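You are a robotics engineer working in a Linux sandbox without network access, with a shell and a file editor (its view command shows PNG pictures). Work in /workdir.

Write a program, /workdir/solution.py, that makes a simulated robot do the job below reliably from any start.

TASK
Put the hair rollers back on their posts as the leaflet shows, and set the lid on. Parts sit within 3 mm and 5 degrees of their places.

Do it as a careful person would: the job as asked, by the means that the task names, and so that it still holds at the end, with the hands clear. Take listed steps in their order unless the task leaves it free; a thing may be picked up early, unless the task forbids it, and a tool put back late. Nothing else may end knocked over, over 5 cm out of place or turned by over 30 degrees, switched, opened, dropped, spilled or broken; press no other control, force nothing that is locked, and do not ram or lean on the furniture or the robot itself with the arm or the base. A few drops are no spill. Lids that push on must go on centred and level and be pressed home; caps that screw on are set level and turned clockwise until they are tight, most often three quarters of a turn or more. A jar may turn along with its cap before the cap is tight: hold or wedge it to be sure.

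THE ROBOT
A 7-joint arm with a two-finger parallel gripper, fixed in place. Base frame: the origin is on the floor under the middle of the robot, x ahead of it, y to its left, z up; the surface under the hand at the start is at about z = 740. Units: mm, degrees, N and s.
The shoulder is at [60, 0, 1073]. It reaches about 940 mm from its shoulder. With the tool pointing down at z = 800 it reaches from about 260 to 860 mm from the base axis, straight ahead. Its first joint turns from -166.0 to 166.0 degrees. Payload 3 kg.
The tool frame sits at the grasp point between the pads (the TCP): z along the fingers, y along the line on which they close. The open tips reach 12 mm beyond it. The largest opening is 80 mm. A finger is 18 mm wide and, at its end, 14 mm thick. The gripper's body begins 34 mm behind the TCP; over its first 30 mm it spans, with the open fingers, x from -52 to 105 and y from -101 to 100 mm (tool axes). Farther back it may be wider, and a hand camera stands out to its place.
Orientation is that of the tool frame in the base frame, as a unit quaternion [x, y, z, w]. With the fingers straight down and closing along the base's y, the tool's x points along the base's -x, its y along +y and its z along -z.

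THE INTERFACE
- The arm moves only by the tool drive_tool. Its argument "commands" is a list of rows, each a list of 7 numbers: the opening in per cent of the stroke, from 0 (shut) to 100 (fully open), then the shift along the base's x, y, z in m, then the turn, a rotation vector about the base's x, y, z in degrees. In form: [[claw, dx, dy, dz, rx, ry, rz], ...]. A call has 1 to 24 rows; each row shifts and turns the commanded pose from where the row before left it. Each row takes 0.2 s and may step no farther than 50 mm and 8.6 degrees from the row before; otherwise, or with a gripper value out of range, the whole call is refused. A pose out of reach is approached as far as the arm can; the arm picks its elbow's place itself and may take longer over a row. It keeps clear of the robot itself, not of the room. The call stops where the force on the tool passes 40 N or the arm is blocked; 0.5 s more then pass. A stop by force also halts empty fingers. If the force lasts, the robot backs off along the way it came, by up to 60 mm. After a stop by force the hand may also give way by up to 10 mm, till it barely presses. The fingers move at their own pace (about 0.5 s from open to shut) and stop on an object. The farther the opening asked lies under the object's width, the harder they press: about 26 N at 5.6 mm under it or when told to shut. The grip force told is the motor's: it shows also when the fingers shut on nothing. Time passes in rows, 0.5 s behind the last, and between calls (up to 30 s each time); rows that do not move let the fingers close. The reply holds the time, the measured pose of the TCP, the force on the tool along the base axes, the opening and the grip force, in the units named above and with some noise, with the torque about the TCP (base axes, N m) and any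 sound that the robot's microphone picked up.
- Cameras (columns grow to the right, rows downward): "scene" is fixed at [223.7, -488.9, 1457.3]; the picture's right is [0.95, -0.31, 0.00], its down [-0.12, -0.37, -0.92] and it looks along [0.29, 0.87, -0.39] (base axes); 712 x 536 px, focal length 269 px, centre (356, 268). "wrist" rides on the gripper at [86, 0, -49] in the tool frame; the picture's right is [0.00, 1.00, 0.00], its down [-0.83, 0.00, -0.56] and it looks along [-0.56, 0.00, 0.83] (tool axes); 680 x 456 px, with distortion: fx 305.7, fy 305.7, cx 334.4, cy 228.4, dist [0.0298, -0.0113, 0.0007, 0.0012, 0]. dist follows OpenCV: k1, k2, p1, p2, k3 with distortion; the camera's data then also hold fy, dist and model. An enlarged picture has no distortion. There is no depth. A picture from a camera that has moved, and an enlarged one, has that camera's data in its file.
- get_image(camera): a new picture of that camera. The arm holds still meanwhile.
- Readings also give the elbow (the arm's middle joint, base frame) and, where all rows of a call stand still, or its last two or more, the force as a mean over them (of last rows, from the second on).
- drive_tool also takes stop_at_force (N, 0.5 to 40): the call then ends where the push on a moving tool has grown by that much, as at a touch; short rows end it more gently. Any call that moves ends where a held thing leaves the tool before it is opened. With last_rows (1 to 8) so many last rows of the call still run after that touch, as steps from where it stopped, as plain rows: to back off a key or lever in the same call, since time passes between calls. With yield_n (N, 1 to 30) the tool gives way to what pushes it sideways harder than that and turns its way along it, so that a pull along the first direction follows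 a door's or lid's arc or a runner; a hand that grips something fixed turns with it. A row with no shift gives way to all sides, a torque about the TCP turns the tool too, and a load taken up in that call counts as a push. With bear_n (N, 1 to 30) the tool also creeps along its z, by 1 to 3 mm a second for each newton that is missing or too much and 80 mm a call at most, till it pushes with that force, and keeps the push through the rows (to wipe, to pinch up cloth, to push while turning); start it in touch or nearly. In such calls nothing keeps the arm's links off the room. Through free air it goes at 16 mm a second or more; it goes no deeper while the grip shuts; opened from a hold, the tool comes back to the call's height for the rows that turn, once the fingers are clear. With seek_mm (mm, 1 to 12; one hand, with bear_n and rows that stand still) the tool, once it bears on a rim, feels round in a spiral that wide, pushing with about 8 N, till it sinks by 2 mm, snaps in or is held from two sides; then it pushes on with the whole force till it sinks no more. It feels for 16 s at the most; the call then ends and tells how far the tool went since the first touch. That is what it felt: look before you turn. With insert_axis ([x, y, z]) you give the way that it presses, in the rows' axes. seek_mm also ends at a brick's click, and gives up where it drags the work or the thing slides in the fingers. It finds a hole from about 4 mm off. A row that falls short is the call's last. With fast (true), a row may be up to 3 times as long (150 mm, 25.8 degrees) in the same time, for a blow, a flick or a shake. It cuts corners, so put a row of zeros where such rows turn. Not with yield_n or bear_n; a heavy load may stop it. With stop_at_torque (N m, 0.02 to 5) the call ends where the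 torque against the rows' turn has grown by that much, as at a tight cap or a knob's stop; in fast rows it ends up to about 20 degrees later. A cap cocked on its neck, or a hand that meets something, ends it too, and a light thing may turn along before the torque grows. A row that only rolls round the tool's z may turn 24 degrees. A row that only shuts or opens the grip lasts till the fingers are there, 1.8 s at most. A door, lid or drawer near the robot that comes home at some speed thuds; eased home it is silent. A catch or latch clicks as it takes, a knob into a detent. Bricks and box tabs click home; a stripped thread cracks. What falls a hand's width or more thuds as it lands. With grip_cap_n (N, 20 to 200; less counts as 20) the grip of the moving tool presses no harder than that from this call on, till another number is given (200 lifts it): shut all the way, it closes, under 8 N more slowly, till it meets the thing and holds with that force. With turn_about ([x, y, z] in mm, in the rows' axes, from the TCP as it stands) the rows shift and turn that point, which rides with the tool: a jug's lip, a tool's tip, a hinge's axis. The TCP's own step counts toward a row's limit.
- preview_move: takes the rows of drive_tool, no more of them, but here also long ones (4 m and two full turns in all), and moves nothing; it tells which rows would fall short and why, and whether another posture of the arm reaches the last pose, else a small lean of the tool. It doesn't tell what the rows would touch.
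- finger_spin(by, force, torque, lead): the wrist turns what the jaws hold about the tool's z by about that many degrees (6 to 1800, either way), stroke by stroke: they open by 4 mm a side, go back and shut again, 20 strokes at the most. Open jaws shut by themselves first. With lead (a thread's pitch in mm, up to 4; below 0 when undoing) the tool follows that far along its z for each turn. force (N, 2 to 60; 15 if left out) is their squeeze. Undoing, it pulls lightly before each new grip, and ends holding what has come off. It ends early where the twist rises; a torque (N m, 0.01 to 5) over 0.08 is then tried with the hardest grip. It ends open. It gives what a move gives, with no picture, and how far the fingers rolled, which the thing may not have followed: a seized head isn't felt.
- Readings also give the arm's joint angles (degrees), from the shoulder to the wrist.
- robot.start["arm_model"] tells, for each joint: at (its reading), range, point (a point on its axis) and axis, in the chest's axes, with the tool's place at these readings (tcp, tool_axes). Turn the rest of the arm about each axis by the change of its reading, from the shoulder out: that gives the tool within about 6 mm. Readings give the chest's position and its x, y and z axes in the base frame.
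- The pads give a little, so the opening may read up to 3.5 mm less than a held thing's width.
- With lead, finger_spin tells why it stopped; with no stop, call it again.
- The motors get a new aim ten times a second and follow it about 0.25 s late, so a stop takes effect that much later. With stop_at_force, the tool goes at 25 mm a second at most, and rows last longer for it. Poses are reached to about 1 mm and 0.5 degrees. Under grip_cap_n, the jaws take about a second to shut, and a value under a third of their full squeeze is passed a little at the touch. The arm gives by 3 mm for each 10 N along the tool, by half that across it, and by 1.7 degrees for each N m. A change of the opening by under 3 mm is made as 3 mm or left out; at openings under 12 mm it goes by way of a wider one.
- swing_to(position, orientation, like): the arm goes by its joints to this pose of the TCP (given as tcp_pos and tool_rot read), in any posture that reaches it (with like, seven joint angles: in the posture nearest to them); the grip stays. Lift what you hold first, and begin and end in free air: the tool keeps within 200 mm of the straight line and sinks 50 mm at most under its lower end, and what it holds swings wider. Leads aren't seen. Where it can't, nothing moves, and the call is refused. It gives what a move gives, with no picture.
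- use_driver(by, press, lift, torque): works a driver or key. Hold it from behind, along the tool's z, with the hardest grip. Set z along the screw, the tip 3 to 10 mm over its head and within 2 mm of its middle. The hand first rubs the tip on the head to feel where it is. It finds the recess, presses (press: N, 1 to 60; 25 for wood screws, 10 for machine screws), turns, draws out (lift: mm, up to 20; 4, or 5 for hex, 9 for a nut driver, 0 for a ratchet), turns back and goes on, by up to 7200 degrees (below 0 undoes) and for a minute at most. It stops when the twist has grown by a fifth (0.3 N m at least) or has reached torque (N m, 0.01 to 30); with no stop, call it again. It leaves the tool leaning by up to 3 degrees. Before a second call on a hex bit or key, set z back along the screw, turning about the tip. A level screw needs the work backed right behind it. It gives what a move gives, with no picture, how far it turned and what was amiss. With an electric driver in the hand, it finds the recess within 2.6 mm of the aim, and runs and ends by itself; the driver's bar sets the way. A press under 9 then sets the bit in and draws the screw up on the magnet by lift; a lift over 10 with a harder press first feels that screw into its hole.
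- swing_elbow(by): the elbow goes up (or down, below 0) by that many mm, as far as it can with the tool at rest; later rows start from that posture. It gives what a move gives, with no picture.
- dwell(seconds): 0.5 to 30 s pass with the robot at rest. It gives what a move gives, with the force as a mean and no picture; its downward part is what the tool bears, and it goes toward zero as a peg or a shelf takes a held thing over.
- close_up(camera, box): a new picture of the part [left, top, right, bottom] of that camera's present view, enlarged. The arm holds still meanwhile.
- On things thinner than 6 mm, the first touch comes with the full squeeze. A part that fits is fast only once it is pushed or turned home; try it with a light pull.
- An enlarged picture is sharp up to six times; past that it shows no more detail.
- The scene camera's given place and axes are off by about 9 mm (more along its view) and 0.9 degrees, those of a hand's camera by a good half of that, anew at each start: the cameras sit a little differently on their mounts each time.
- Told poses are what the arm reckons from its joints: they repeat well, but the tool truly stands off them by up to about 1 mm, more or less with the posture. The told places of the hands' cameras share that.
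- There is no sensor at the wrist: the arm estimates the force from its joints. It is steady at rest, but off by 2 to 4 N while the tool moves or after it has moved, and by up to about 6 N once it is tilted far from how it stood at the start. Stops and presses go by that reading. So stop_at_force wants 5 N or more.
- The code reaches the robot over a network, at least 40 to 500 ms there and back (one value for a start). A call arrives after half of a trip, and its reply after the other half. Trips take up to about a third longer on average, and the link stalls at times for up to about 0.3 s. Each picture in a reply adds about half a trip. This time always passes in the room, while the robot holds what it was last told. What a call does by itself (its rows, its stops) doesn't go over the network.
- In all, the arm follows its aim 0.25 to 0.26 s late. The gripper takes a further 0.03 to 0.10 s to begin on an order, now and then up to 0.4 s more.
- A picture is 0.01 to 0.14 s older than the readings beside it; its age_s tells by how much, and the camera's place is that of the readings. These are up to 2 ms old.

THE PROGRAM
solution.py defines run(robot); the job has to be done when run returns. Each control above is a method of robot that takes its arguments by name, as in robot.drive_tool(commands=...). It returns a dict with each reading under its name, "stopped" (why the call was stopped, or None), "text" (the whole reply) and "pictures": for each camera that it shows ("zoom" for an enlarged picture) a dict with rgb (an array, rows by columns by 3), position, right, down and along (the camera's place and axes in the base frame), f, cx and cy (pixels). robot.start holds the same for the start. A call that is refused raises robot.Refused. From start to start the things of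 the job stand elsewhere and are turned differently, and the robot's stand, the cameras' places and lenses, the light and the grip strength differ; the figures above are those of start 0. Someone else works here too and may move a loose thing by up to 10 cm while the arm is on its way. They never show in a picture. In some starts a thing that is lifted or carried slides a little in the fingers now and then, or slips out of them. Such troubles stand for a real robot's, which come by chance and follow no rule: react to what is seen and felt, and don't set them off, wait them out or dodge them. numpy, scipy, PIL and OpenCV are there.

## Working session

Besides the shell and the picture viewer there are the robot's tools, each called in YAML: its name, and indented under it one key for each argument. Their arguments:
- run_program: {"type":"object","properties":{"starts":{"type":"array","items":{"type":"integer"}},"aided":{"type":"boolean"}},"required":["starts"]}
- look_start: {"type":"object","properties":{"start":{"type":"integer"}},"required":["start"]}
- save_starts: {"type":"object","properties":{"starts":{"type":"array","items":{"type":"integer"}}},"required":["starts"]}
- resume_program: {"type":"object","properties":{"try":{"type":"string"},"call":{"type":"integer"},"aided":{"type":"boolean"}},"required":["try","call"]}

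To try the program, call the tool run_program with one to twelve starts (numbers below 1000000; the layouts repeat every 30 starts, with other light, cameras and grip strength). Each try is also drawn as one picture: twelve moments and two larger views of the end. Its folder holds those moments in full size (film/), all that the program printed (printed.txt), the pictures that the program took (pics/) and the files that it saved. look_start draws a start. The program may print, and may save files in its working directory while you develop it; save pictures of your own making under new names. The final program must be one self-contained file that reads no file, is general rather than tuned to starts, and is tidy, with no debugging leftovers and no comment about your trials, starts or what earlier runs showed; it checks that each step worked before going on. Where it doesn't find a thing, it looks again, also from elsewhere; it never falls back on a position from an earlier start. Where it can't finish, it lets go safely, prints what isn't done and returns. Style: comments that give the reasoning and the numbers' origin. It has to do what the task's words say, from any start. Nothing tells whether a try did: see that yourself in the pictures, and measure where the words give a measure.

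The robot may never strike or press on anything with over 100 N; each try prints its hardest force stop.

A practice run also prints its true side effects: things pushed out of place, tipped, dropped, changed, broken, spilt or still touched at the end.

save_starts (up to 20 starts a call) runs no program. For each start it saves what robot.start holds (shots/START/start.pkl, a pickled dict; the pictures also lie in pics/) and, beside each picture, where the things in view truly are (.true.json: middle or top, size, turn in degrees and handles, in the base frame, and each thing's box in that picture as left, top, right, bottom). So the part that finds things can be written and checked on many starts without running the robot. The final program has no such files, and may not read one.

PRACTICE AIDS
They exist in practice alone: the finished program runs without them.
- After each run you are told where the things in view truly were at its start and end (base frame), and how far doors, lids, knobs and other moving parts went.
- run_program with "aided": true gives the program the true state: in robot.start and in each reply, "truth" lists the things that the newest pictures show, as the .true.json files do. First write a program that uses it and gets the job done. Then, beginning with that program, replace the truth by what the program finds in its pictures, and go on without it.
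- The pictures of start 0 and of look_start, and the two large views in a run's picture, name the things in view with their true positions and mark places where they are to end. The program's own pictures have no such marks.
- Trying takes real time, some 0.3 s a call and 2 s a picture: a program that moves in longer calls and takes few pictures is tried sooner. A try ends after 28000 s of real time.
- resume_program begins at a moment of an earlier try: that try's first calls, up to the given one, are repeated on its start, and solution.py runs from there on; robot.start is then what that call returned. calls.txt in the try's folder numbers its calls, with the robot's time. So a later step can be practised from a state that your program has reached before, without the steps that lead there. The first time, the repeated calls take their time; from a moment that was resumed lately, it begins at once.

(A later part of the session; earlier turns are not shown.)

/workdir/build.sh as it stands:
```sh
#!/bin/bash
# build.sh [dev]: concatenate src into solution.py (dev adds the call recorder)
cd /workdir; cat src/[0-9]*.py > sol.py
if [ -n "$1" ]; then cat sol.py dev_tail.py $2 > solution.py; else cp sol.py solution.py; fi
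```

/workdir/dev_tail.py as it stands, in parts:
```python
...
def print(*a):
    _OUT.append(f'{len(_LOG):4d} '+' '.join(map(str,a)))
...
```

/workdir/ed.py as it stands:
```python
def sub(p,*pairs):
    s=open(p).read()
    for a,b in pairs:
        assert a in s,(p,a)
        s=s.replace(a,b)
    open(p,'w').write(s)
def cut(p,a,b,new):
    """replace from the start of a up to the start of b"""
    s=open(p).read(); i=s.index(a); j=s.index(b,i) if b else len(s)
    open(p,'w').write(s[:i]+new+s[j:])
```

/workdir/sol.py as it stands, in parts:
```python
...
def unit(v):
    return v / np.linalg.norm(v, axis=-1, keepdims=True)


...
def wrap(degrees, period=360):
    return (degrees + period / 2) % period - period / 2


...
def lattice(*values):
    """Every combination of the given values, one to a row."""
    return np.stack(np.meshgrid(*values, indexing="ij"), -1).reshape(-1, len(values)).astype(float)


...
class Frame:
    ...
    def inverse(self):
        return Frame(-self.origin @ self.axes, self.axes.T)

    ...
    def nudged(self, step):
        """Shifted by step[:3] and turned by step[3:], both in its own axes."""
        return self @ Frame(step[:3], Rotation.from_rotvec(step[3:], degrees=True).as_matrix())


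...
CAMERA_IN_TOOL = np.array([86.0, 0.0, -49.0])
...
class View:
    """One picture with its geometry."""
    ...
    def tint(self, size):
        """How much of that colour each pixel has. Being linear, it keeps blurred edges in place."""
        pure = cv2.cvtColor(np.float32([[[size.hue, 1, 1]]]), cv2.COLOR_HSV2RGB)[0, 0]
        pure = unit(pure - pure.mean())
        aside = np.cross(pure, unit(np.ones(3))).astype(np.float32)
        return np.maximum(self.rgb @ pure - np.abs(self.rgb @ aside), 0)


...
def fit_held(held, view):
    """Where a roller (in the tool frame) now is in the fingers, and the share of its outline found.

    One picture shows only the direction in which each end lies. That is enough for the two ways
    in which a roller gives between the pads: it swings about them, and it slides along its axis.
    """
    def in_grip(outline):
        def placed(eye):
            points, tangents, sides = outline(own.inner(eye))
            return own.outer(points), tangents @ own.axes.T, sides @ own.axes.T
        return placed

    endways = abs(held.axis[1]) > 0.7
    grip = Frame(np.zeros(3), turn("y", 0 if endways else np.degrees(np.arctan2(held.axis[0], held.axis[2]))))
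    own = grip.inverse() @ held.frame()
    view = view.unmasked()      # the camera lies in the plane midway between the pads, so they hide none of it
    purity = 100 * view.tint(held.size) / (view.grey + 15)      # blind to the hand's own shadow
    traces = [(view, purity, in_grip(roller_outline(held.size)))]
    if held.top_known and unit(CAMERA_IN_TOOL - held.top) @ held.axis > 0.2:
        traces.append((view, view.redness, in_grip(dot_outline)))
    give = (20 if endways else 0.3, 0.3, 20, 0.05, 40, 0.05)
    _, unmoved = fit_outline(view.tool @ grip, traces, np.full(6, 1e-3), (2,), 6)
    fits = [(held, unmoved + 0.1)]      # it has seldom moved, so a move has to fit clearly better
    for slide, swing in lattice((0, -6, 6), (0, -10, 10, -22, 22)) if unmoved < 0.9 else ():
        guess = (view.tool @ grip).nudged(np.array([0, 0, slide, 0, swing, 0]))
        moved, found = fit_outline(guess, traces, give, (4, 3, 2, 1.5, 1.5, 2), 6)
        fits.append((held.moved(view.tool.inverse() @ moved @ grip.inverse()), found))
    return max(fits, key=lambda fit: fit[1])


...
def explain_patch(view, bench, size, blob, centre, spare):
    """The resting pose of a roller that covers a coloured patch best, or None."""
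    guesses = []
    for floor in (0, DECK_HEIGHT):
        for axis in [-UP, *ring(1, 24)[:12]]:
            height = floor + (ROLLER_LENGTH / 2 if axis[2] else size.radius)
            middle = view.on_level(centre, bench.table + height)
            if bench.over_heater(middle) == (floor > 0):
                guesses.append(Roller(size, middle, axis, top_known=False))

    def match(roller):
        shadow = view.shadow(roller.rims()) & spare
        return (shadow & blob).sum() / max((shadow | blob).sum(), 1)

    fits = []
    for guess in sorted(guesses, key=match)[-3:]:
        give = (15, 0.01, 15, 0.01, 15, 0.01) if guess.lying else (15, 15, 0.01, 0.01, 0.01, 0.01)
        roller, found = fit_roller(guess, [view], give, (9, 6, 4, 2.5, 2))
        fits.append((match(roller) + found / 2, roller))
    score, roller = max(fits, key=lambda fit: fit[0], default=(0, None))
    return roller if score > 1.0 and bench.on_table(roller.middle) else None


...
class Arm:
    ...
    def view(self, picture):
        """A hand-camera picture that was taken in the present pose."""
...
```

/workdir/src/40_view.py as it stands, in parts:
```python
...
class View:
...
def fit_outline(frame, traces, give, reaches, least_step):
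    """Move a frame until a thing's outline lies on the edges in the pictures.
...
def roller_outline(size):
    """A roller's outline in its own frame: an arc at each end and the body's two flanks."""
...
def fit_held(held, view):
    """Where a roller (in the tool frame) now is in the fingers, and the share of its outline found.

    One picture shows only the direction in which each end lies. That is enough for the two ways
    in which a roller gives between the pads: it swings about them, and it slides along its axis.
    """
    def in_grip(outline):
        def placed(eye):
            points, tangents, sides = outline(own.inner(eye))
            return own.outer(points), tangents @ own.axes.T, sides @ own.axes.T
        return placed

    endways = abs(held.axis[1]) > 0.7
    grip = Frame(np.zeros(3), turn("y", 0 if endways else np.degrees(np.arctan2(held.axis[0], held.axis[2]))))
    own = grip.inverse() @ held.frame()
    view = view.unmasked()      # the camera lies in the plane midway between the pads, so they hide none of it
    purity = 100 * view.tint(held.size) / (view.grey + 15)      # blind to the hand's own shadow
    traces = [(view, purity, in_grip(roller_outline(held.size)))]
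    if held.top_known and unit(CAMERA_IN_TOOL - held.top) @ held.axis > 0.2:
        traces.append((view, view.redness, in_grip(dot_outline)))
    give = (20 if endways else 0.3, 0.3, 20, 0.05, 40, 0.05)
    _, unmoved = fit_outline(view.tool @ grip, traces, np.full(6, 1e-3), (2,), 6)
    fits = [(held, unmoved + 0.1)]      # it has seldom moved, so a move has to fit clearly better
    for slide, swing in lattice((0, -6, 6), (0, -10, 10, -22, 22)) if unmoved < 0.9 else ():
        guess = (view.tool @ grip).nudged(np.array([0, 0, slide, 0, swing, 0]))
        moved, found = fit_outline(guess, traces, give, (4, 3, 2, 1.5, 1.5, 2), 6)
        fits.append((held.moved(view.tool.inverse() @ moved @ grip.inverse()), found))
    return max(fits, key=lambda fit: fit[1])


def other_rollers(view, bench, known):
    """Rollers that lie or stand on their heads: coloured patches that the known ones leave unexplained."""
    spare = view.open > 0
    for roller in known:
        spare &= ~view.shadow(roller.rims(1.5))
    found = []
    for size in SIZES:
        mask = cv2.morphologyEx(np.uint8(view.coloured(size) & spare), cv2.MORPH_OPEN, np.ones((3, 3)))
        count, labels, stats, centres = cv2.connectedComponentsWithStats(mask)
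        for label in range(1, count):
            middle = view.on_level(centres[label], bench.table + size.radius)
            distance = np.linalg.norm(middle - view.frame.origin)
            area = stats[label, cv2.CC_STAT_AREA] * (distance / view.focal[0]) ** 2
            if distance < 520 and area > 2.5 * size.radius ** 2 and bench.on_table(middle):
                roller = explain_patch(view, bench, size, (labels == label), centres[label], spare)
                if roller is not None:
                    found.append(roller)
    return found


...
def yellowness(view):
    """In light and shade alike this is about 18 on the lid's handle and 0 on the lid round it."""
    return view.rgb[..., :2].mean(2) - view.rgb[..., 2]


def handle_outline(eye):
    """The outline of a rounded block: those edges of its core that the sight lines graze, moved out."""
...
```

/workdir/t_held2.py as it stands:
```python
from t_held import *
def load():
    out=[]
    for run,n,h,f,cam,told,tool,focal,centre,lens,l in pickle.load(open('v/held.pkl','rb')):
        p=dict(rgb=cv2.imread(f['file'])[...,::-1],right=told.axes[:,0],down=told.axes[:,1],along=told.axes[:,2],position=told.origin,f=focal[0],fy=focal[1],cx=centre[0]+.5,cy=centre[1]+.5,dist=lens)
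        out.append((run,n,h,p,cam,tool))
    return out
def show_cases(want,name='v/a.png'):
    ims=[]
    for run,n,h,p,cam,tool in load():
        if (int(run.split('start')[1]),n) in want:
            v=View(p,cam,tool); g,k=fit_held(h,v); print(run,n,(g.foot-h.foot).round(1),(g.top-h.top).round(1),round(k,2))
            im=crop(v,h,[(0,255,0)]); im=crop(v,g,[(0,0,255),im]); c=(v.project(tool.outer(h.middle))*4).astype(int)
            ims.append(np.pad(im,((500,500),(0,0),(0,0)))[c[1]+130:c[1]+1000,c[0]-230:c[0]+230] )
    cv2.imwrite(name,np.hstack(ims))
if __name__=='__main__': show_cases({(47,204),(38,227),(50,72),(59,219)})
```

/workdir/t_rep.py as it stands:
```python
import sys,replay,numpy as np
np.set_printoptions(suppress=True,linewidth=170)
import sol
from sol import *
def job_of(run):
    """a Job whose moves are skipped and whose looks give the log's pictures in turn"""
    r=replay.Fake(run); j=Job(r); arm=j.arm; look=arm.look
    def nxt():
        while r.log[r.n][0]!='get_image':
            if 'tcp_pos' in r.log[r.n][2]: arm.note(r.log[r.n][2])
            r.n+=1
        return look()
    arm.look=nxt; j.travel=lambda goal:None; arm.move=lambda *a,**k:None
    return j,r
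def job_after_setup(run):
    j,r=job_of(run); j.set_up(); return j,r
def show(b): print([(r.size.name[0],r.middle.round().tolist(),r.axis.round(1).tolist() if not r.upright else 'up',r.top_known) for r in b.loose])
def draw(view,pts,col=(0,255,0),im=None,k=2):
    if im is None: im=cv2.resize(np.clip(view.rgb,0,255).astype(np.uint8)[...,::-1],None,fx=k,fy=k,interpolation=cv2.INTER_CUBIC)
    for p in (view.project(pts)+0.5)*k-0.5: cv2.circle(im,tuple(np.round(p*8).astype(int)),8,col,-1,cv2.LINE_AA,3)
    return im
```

```bash
cd /workdir; cat t_held.py t_held3.py; cat ed.py
```

```text
from t_rep import *
import re,pickle,os,io,contextlib
Job.spot_lid=lambda s:None
def cases(run):
    """(call, prior held, view) for the first load check after each upright take"""
    with contextlib.redirect_stdout(io.StringIO()): j,r=job_after_setup(run)
    L=open(f'runs/{run}/out.txt').read().split('\n'); out=[]; held=None
    for l in L:
        m=re.match(r'\s*(\d+)  take (\w+) \[(.*?)\] \[(.*?)\] (\w+) \[(.*?)\]',l)
        if m:
            n=int(m[1]); size=[s for s in SIZES if s.name==m[2]][0]; ax=np.array(m[4].split(),float); mid=np.array(m[3].split(),float)
            k=next(k for k in range(n,n+8) if k>=len(r.log) or 'grip_cap_n' in r.log[k][1])
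            if k>=len(r.log): break
            o=r.log[k][2]; T=Frame(np.array(o['tcp_pos']),Rotation.from_quat(o['tool_rot']).as_matrix())
            if ax[2]>.9: mid[2]=j.bench.table+31
            else: mid[2]=j.bench.table+size.radius
            held=centred(Roller(size,mid,unit(ax),m[5]=='True').moved(T.inverse()))
        m=re.match(r'\s*(\d+)   load',l)
        if m and held: out.append((int(m[1]),held,l)); held=None
    V=replay.views(run,j.arm,{n for n,_,_ in out})
    return [(run,n,h,V[n],l) for n,h,l in out]
def crop(v,h,ims,k=4):
    R=h.moved(v.tool); f=R.frame(); P=roller_outline(h.size)(f.inner(v.frame.origin))[0]
    return draw(v,np.vstack([f.outer(P),f.outer(dot_outline(0)[0])]),*ims,k=k)
if __name__=='__main__':
    C=[]
    for run in sys.argv[1:]:
        for run,n,h,v,l in cases(run):
            C.append((run,n,h,dict(rgb=v.rgb/v.camera.gains,file=v.file),v.camera,v.told,v.tool,v.focal,v.centre,v.lens,l))
    for c in C: c[3].pop('rgb')
    pickle.dump(C,open('v/held.pkl','wb')); print(len(C))
from t_held2 import *
S=[]
for run,n,h,p,cam,tool in load():
    v=View(p,cam,tool); g,k=fit_held(h,v); sw=wrap(np.degrees(np.arctan2(g.axis[0],g.axis[2])-np.arctan2(h.axis[0],h.axis[2]))); sl=(g.middle-h.middle)@h.axis
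    pit=round(np.degrees(np.arctan2(h.axis[0],-h.axis[2])))
    if g is not h or k<.75: print(run[9:],n,h.size.name[0],'pitch',pit,'swing %.1f slide %.1f found %.2f'%(sw,sl,k))
    else: S.append((sw,sl,k))
print(len(S),np.mean(S,0),np.std(S,0))
def sub(p,*pairs):
    s=open(p).read()
    for a,b in pairs:
        assert a in s,(p,a)
        s=s.replace(a,b)
    open(p,'w').write(s)
def cut(p,a,b,new):
    """replace from the start of a up to the start of b"""
    s=open(p).read(); i=s.index(a); j=s.index(b,i) if b else len(s)
    open(p,'w').write(s[:i]+new+s[j:])
```

```bash
cd /workdir; cat t_held2.py; cat > t_held4.py <<'E'
from t_held2 import *
import inspect
base=inspect.getsource(sol.fit_held).replace("fits = [(held, unmoved + 0.1)]","fits = []").replace("if unmoved < 0.9 else ()","").replace("lattice((0, -6, 6), (0, -10, 10, -22, 22))","lattice((0,),(0,))")
C=list(load())
for name,expr in (('tint','view.tint(held.size)'),('sqrt','10*view.tint(held.size)/np.sqrt(view.grey+15)'),('purity','100 * view.tint(held.size) / (view.grey + 15)')):
    exec(base.replace('100 * view.tint(held.size) / (view.grey + 15)',expr),sol.__dict__)
    S={}
    for run,n,h,p,cam,tool in C:
        v=View(p,cam,tool); g,k=sol.fit_held(h,v); sw=wrap(np.degrees(np.arctan2(g.axis[0],g.axis[2])-np.arctan2(h.axis[0],h.axis[2]))); sl=(g.middle-h.middle)@h.axis
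        pit=round(np.degrees(np.arctan2(h.axis[0],-h.axis[2])))
        S.setdefault((h.size.name[0],abs(pit)<25),[]).append((sw,sl,(g.foot-h.foot)[0],k))
    print(name)
    for k,s in sorted(S.items()): s=np.array(s); print('  ',k,len(s),'mean',s.mean(0).round(2),'sd',s.std(0).round(2),'max',np.abs(s).max(0).round(1)[:3],'minfound',s[:,3].min().round(2))
E
./build.sh dev; python t_held4.py
```

```text
from t_held import *
def load():
    out=[]
    for run,n,h,f,cam,told,tool,focal,centre,lens,l in pickle.load(open('v/held.pkl','rb')):
        p=dict(rgb=cv2.imread(f['file'])[...,::-1],right=told.axes[:,0],down=told.axes[:,1],along=told.axes[:,2],position=told.origin,f=focal[0],fy=focal[1],cx=centre[0]+.5,cy=centre[1]+.5,dist=lens)
        out.append((run,n,h,p,cam,tool))
    return out
def show_cases(want,name='v/a.png'):
    ims=[]
    for run,n,h,p,cam,tool in load():
        if (int(run.split('start')[1]),n) in want:
            v=View(p,cam,tool); g,k=fit_held(h,v); print(run,n,(g.foot-h.foot).round(1),(g.top-h.top).round(1),round(k,2))
            im=crop(v,h,[(0,255,0)]); im=crop(v,g,[(0,0,255),im]); c=(v.project(tool.outer(h.middle))*4).astype(int)
            ims.append(np.pad(im,((500,500),(0,0),(0,0)))[c[1]+130:c[1]+1000,c[0]-230:c[0]+230] )
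    cv2.imwrite(name,np.hstack(ims))
if __name__=='__main__': show_cases({(47,204),(38,227),(50,72),(59,219)})
tint
   ('l', False) 1 mean [0.86 1.63 1.8  0.94] sd [0. 0. 0. 0.] max [0.9 1.6 1.8] minfound 0.94
   ('l', True) 27 mean [ 0.85 -0.15  0.79  0.9 ] sd [0.4  0.26 0.38 0.06] max [1.7 0.7 1.5] minfound 0.74
   ('m', False) 13 mean [-14.38  -0.47   0.46   0.92] sd [45.1   0.56  0.68  0.12] max [168.3   1.7   1.7] minfound 0.65
   ('m', True) 25 mean [1.15 0.09 1.24 0.97] sd [1.21 0.27 0.62 0.03] max [4.  0.7 2.5] minfound 0.89
   ('s', False) 10 mean [ 1.73 -0.23 -0.61  0.86] sd [8.72 0.37 0.59 0.19] max [27.8  0.9  1.6] minfound 0.43
   ('s', True) 39 mean [ 0.34 -0.22  0.31  0.95] sd [0.46 0.3  0.44 0.05] max [1.9 0.7 1.8] minfound 0.81
sqrt
   ('l', False) 1 mean [0.91 1.65 1.85 0.91] sd [0. 0. 0. 0.] max [0.9 1.7 1.9] minfound 0.91
   ('l', True) 27 mean [ 0.82 -0.16  0.77  0.89] sd [0.38 0.25 0.36 0.06] max [1.6 0.7 1.5] minfound 0.75
   ('m', False) 13 mean [12.23 -0.44  0.48  0.9 ] sd [43.73  0.53  0.64  0.15] max [163.    1.5   1.7] minfound 0.57
   ('m', True) 25 mean [-0.11  0.09  1.59  0.97] sd [9.08 0.27 0.61 0.03] max [44.5  0.7  2.8] minfound 0.89
   ('s', False) 10 mean [-2.04 -0.17 -1.31  0.84] sd [2.89 0.43 2.41 0.26] max [10.2  0.9  8.3] minfound 0.12
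   ('s', True) 39 mean [ 0.49 -0.23  0.45  0.95] sd [0.53 0.3  0.51 0.05] max [2.  0.8 1.9] minfound 0.85
purity
   ('l', False) 1 mean [0.95 1.69 1.92 0.89] sd [0. 0. 0. 0.] max [1.  1.7 1.9] minfound 0.89
   ('l', True) 27 mean [ 0.78 -0.17  0.73  0.88] sd [0.37 0.25 0.35 0.06] max [1.5 0.7 1.4] minfound 0.76
   ('m', False) 13 mean [10.06 -0.45  0.53  0.89] sd [35.53  0.57  0.65  0.15] max [132.3   1.8   1.7] minfound 0.57
   ('m', True) 25 mean [-4.25  0.1   1.84  0.97] sd [30.65  0.28  0.64  0.04] max [154.4   0.7   3.2] minfound 0.88
   ('s', False) 10 mean [-14.81  -0.07  -1.27   0.84] sd [41.14  0.54  2.31  0.24] max [138.2   0.8   7.9] minfound 0.25
   ('s', True) 39 mean [ 0.63 -0.23  0.58  0.95] sd [0.61 0.29 0.59 0.05] max [2.  0.8 1.9] minfound 0.83
```

```bash
cd /workdir; python - <<'E'
from ed import *
cut('src/40_view.py','    purity = 100','def other_rollers','''    traces = [(view, view.tint(held.size), in_grip(roller_outline(held.size)))]
    if held.top_known and unit(CAMERA_IN_TOOL - held.top) @ held.axis > 0.2:
        traces.append((view, view.redness, in_grip(dot_outline)))
    give = (20 if endways else 0.3, 0.3, 20, 0.05, 40, 0.05)
    best, best_found = held, -1
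    for slide, swing in lattice((0, -6, 6), (0, -10, 10, -22, 22)):
        guess = (view.tool @ grip).nudged(np.array([0, 0, slide, 0, swing, 0]))
        moved, found = fit_outline(guess, traces, give, (4, 3, 2, 1.5, 1.5, 2), 6)
        if found > best_found + 0.1:    # small moves are the likelier, so a larger one has to fit clearly better
            best, best_found = held.moved(view.tool.inverse() @ moved @ grip.inverse()), found
        if best_found > 0.85:
            break
    return best, best_found


''')
sub('src/40_view.py',('''    """In light and shade alike this is about 18 on the lid's handle and 0 on the lid round it."""
    return view.rgb[..., :2].mean(2) - view.rgb[..., 2]''','''    """In light and shade alike this is about 18 on the lid's handle and 0 on the lid round it.

    Blue is capped so that a handle which a lamp burns out to white still counts.
    """
    return view.rgb[..., :2].mean(2) - np.minimum(view.rgb[..., 2], 235)'''))
E
./build.sh dev; cat > t_held3.py <<'E'
from t_held2 import *
for run,n,h,p,cam,tool in load():
    v=View(p,cam,tool); g,k=fit_held(h,v)
    if k<.8 or np.linalg.norm(g.foot-h.foot)>2.2 or np.linalg.norm(g.top-h.top)>2.5: print(run[9:],n,h.size.name[0],h.axis.round(1),(g.foot-h.foot).round(1),(g.top-h.top).round(1),round(k,2))
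E
python t_held3.py
```

```text
38 115 m [-0.2 -0.  -1. ] [ 2.5 -0.1 -0.5] [-0.4 -0.1  0. ] 0.92
38 129 m [-0.9  0.   0.3] [ 1. -0.  0.] [ 0.6 -0.  -1. ] 0.65
38 159 m [-0. -0. -1.] [ 2.3 -0.1 -0.1] [-0.3 -0.1 -0.1] 0.96
38 359 s [ 1. -0. -0.] [-0.  -0.  -0.2] [-0.  -0.   0.2] 0.75
45 257 s [1. 0. 0.] [ 0.2 -0.1 -0.1] [ 0.2 -0.1  0.1] 0.77
45 309 s [0. 1. 0.] [-0.3 -0.1 20.1] [-0.3 -0.1 20.1] 0.95
48 263 s [-0.8  0.  -0.7] [-0.9 -0.1  2.2] [ 0.9 -0.1  0.3] 0.98
50 44 l [ 0.  0. -1.] [ 0.7  0.  -0.2] [-0.1  0.  -0.2] 0.74
59 282 s [-1. -0. -0.] [-0.4 -0.1  0. ] [-0.4 -0.1 -0. ] 0.67
```

```bash
cd /workdir; python -c "
from t_held2 import *
show_cases({(45,309),(38,115),(59,282)})"; grep -A4 " 30[0-9]  take" runs/019_start45/out.txt | cut -c1-170
```

```text
019_start38 115 [ 2.5 -0.1 -0.5] [-0.4 -0.1  0. ] 0.92
019_start45 309 [-0.3 -0.1 20.1] [-0.3 -0.1 20.1] 0.95
019_start59 282 [-0.4 -0.1  0. ] [-0.4 -0.1 -0. ] 0.67
 303  take small [478. 400. 752.] [-0.1  1.  -0. ] True [478. 400. 755.   3.   0.   0.] 8
 309   load 61.1 foot [-0.2 -0.  20. ] top [-0.2 -0.  20. ] 0.91
 311   load 61.1 foot [-0.1 -0.   0.1] top [-0.1 -0.   0.1] 0.98
 312   down [415. 420. 776.  -0.   0.  -0.] 1.7 [415.9 420.4 751. ] [ 0.  1. -0.]
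 318  take small [416. 420. 752.] [-0.  1. -0.] True [415. 441. 757.  90.  45.   0.] 7
```

View /workdir/v/a.png

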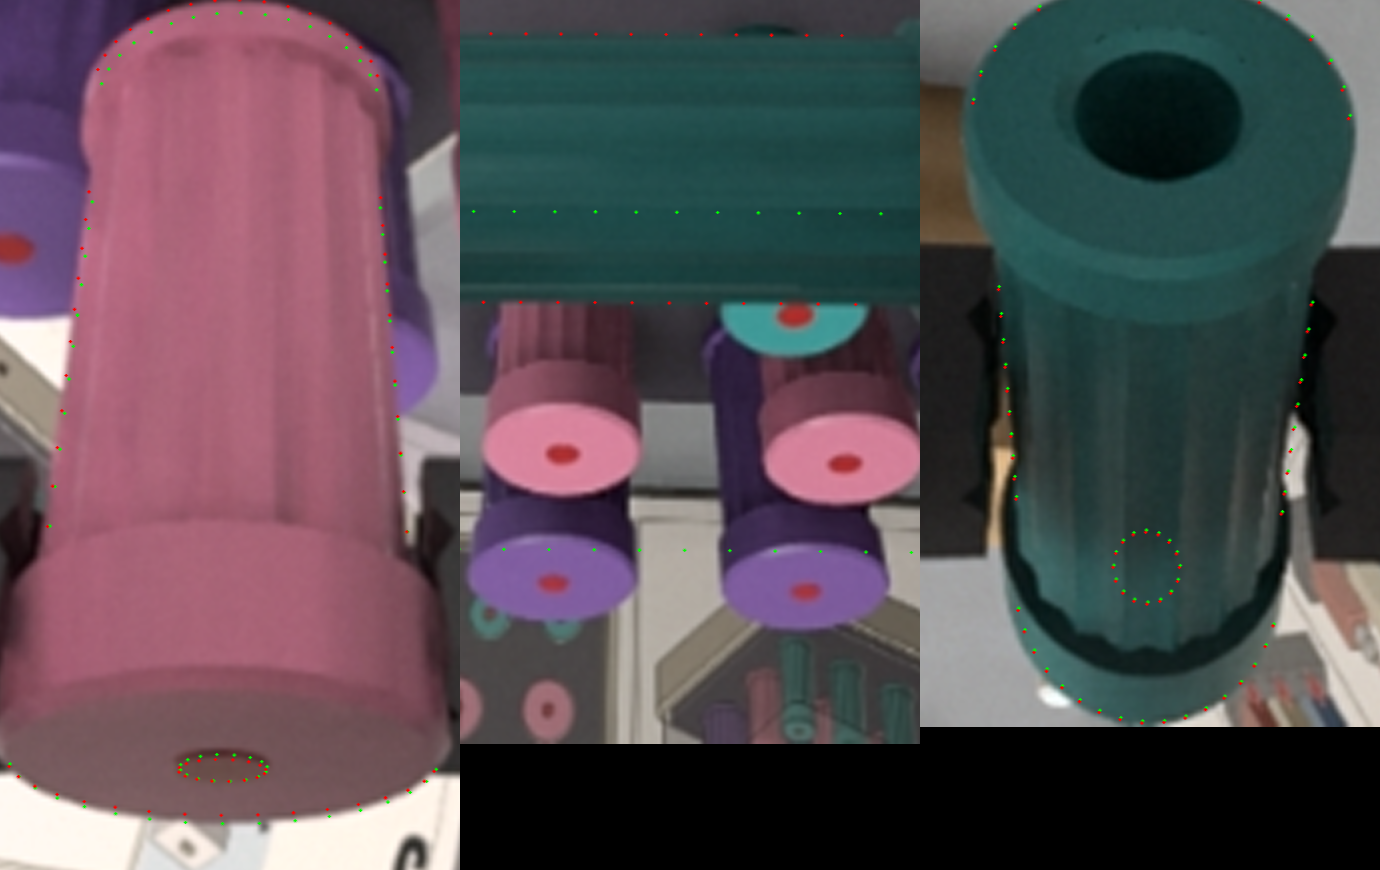

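```bash
cd /workdir; for s in 45 48 50 59; do sed -n '/lid at/,$p' runs/019_start$s/out.txt | cut -c1-130; done; cat dev_probe.py | head -40
```

```text
 355  lid at [261.8  59.5 -33.1] [-86.9   0.    0. ]
 355  drag [491. 723. 830. 232.  20.   0.] [-140.  -30.   -0.]
 358   touch 9.45087199754281 [1.4 0.1 4.1]
 359   dragged [-134.8  -26.3    1.1   -0.4    0.9    0.1] [ 5.   2.1 17.7]
 371  lid at [236.4 193.1 -33.2] [-87.2   0.    0. ]
 373  lid [-0.  -0.5 -0. ] 1.0 [440. 715. 834.   3. -14.  -0.]
 380   in hand [-1.2 -0.3  0.8] [-0.  -0.1  0. ] 0.53
 380   heater [-0.   0.7 -0. ] 0.4
 383   in hand [-0.3 -0.2  0.3] [ 0. -0.  0.] 0.56
 383   heater [0.3 0.4 0. ] 0.13
 385   set [633.7 480.9 865.2  90.5 -13.8  -0. ] 1.5 [ 0.5 -0.4  1.5 -0.2 -0.1 -0.1] [-1.6 -1.1  7.5]
 396  lid at [0.8 0.  0.8] [ 0.2  0.  -0. ]
 397 Done: the rollers are on their posts and the lid is on.
 401  lid at [261.6  56.9 -33. ] [-79.9   0.    0. ]
 403  lid [-0.5  0.3 -0. ] 1.0 [579. 590. 835.   9.  -8.  -0.]
 409   in hand [ 0.5 -0.3 -0.4] [-0.  0.  0.] 0.85
 409   heater [ 0.5 -0.4  0. ] 0.46
 412   in hand [ 0.4  0.  -0.3] [ 0. -0.  0.] 0.85
 412   heater [0.  0.5 0. ] 0.12
 414   set [632.8 328.4 868.5  89.4  -7.7  -0.4] 0.6 [ 0.9 -0.1  0.6 -0.  -0.1 -0. ] [0.9 2.6 5.3]
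 425  lid at [-0.9 -0.8  0.5] [-0.4  0.  -0. ]
 426 Done: the rollers are on their posts and the lid is on.
 358  lid at [273.7 -22.4 -32.6] [-90.6   0.    0. ]
 361  lid [-0.1  0.4 -0. ] 0.99 [657. 603. 834. 180.  32.  -0.]
 367   in hand [-0.7 -0.2 -0.6] [-0.  0. -0.] 0.84
 367   heater [ 0.2 -0.2  0. ] 0.61
 370   in hand [0.  0.  0.5] [-0.  0. -0.] 0.79
 370   heater [0.1 0.2 0. ] 0.4
 372   set [635.  328.6 867.2  90.2  32.1   0.1] 1.1 [ 0.8  1.1  1.1  0.2  0.  -0.1] [-0.2 -5.5  7.7]
 383  lid at [ 0.7 -0.8  1.3] [-0.  0. -0.]
 384 Done: the rollers are on their posts and the lid is on.
 436  lid at [238.4 -48.6 -34.1] [-89.7   0.    0. ]
 439  lid [-0.3  0.1  0. ] 0.94 [682. 568. 834. 180.  32.   0.]
 446   in hand [-0.5  0.3  0.1] [-0.  0.  0.] 0.85
 446   heater [ 0.1  1.  -0. ] 0.62
 449   in hand [ 0.  -0.1 -0.3] [-0. -0. -0.] 0.72
 449   heater [-0.1  0.6 -0. ] 0.47
 451   set [633.1 328.2 868.6  89.9  31.8   0.1] -0.3 [ 0.4  0.2 -0.3 -0.1  0.  -0.1] [-3.5 -1.6  4.2]
 462  lid at [-0.6 -0.3  0.4] [-0.4  0.  -0. ]
 463 Done: the rollers are on their posts and the lid is on.
def _probe(robot):
    np.set_printoptions(suppress=True)
    job=Job(robot); job.set_up(); b=job.bench; arm=job.arm
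    for _ in range(5):
        try: job.close()
        except Setback as e: print('Setback',e); job.empty_hand()
        if job.closed: break
    job.withdraw()
    _bi.print([l for l in _OUT if 'lid at' in l][-1:])
run=_wrap(_probe)
```

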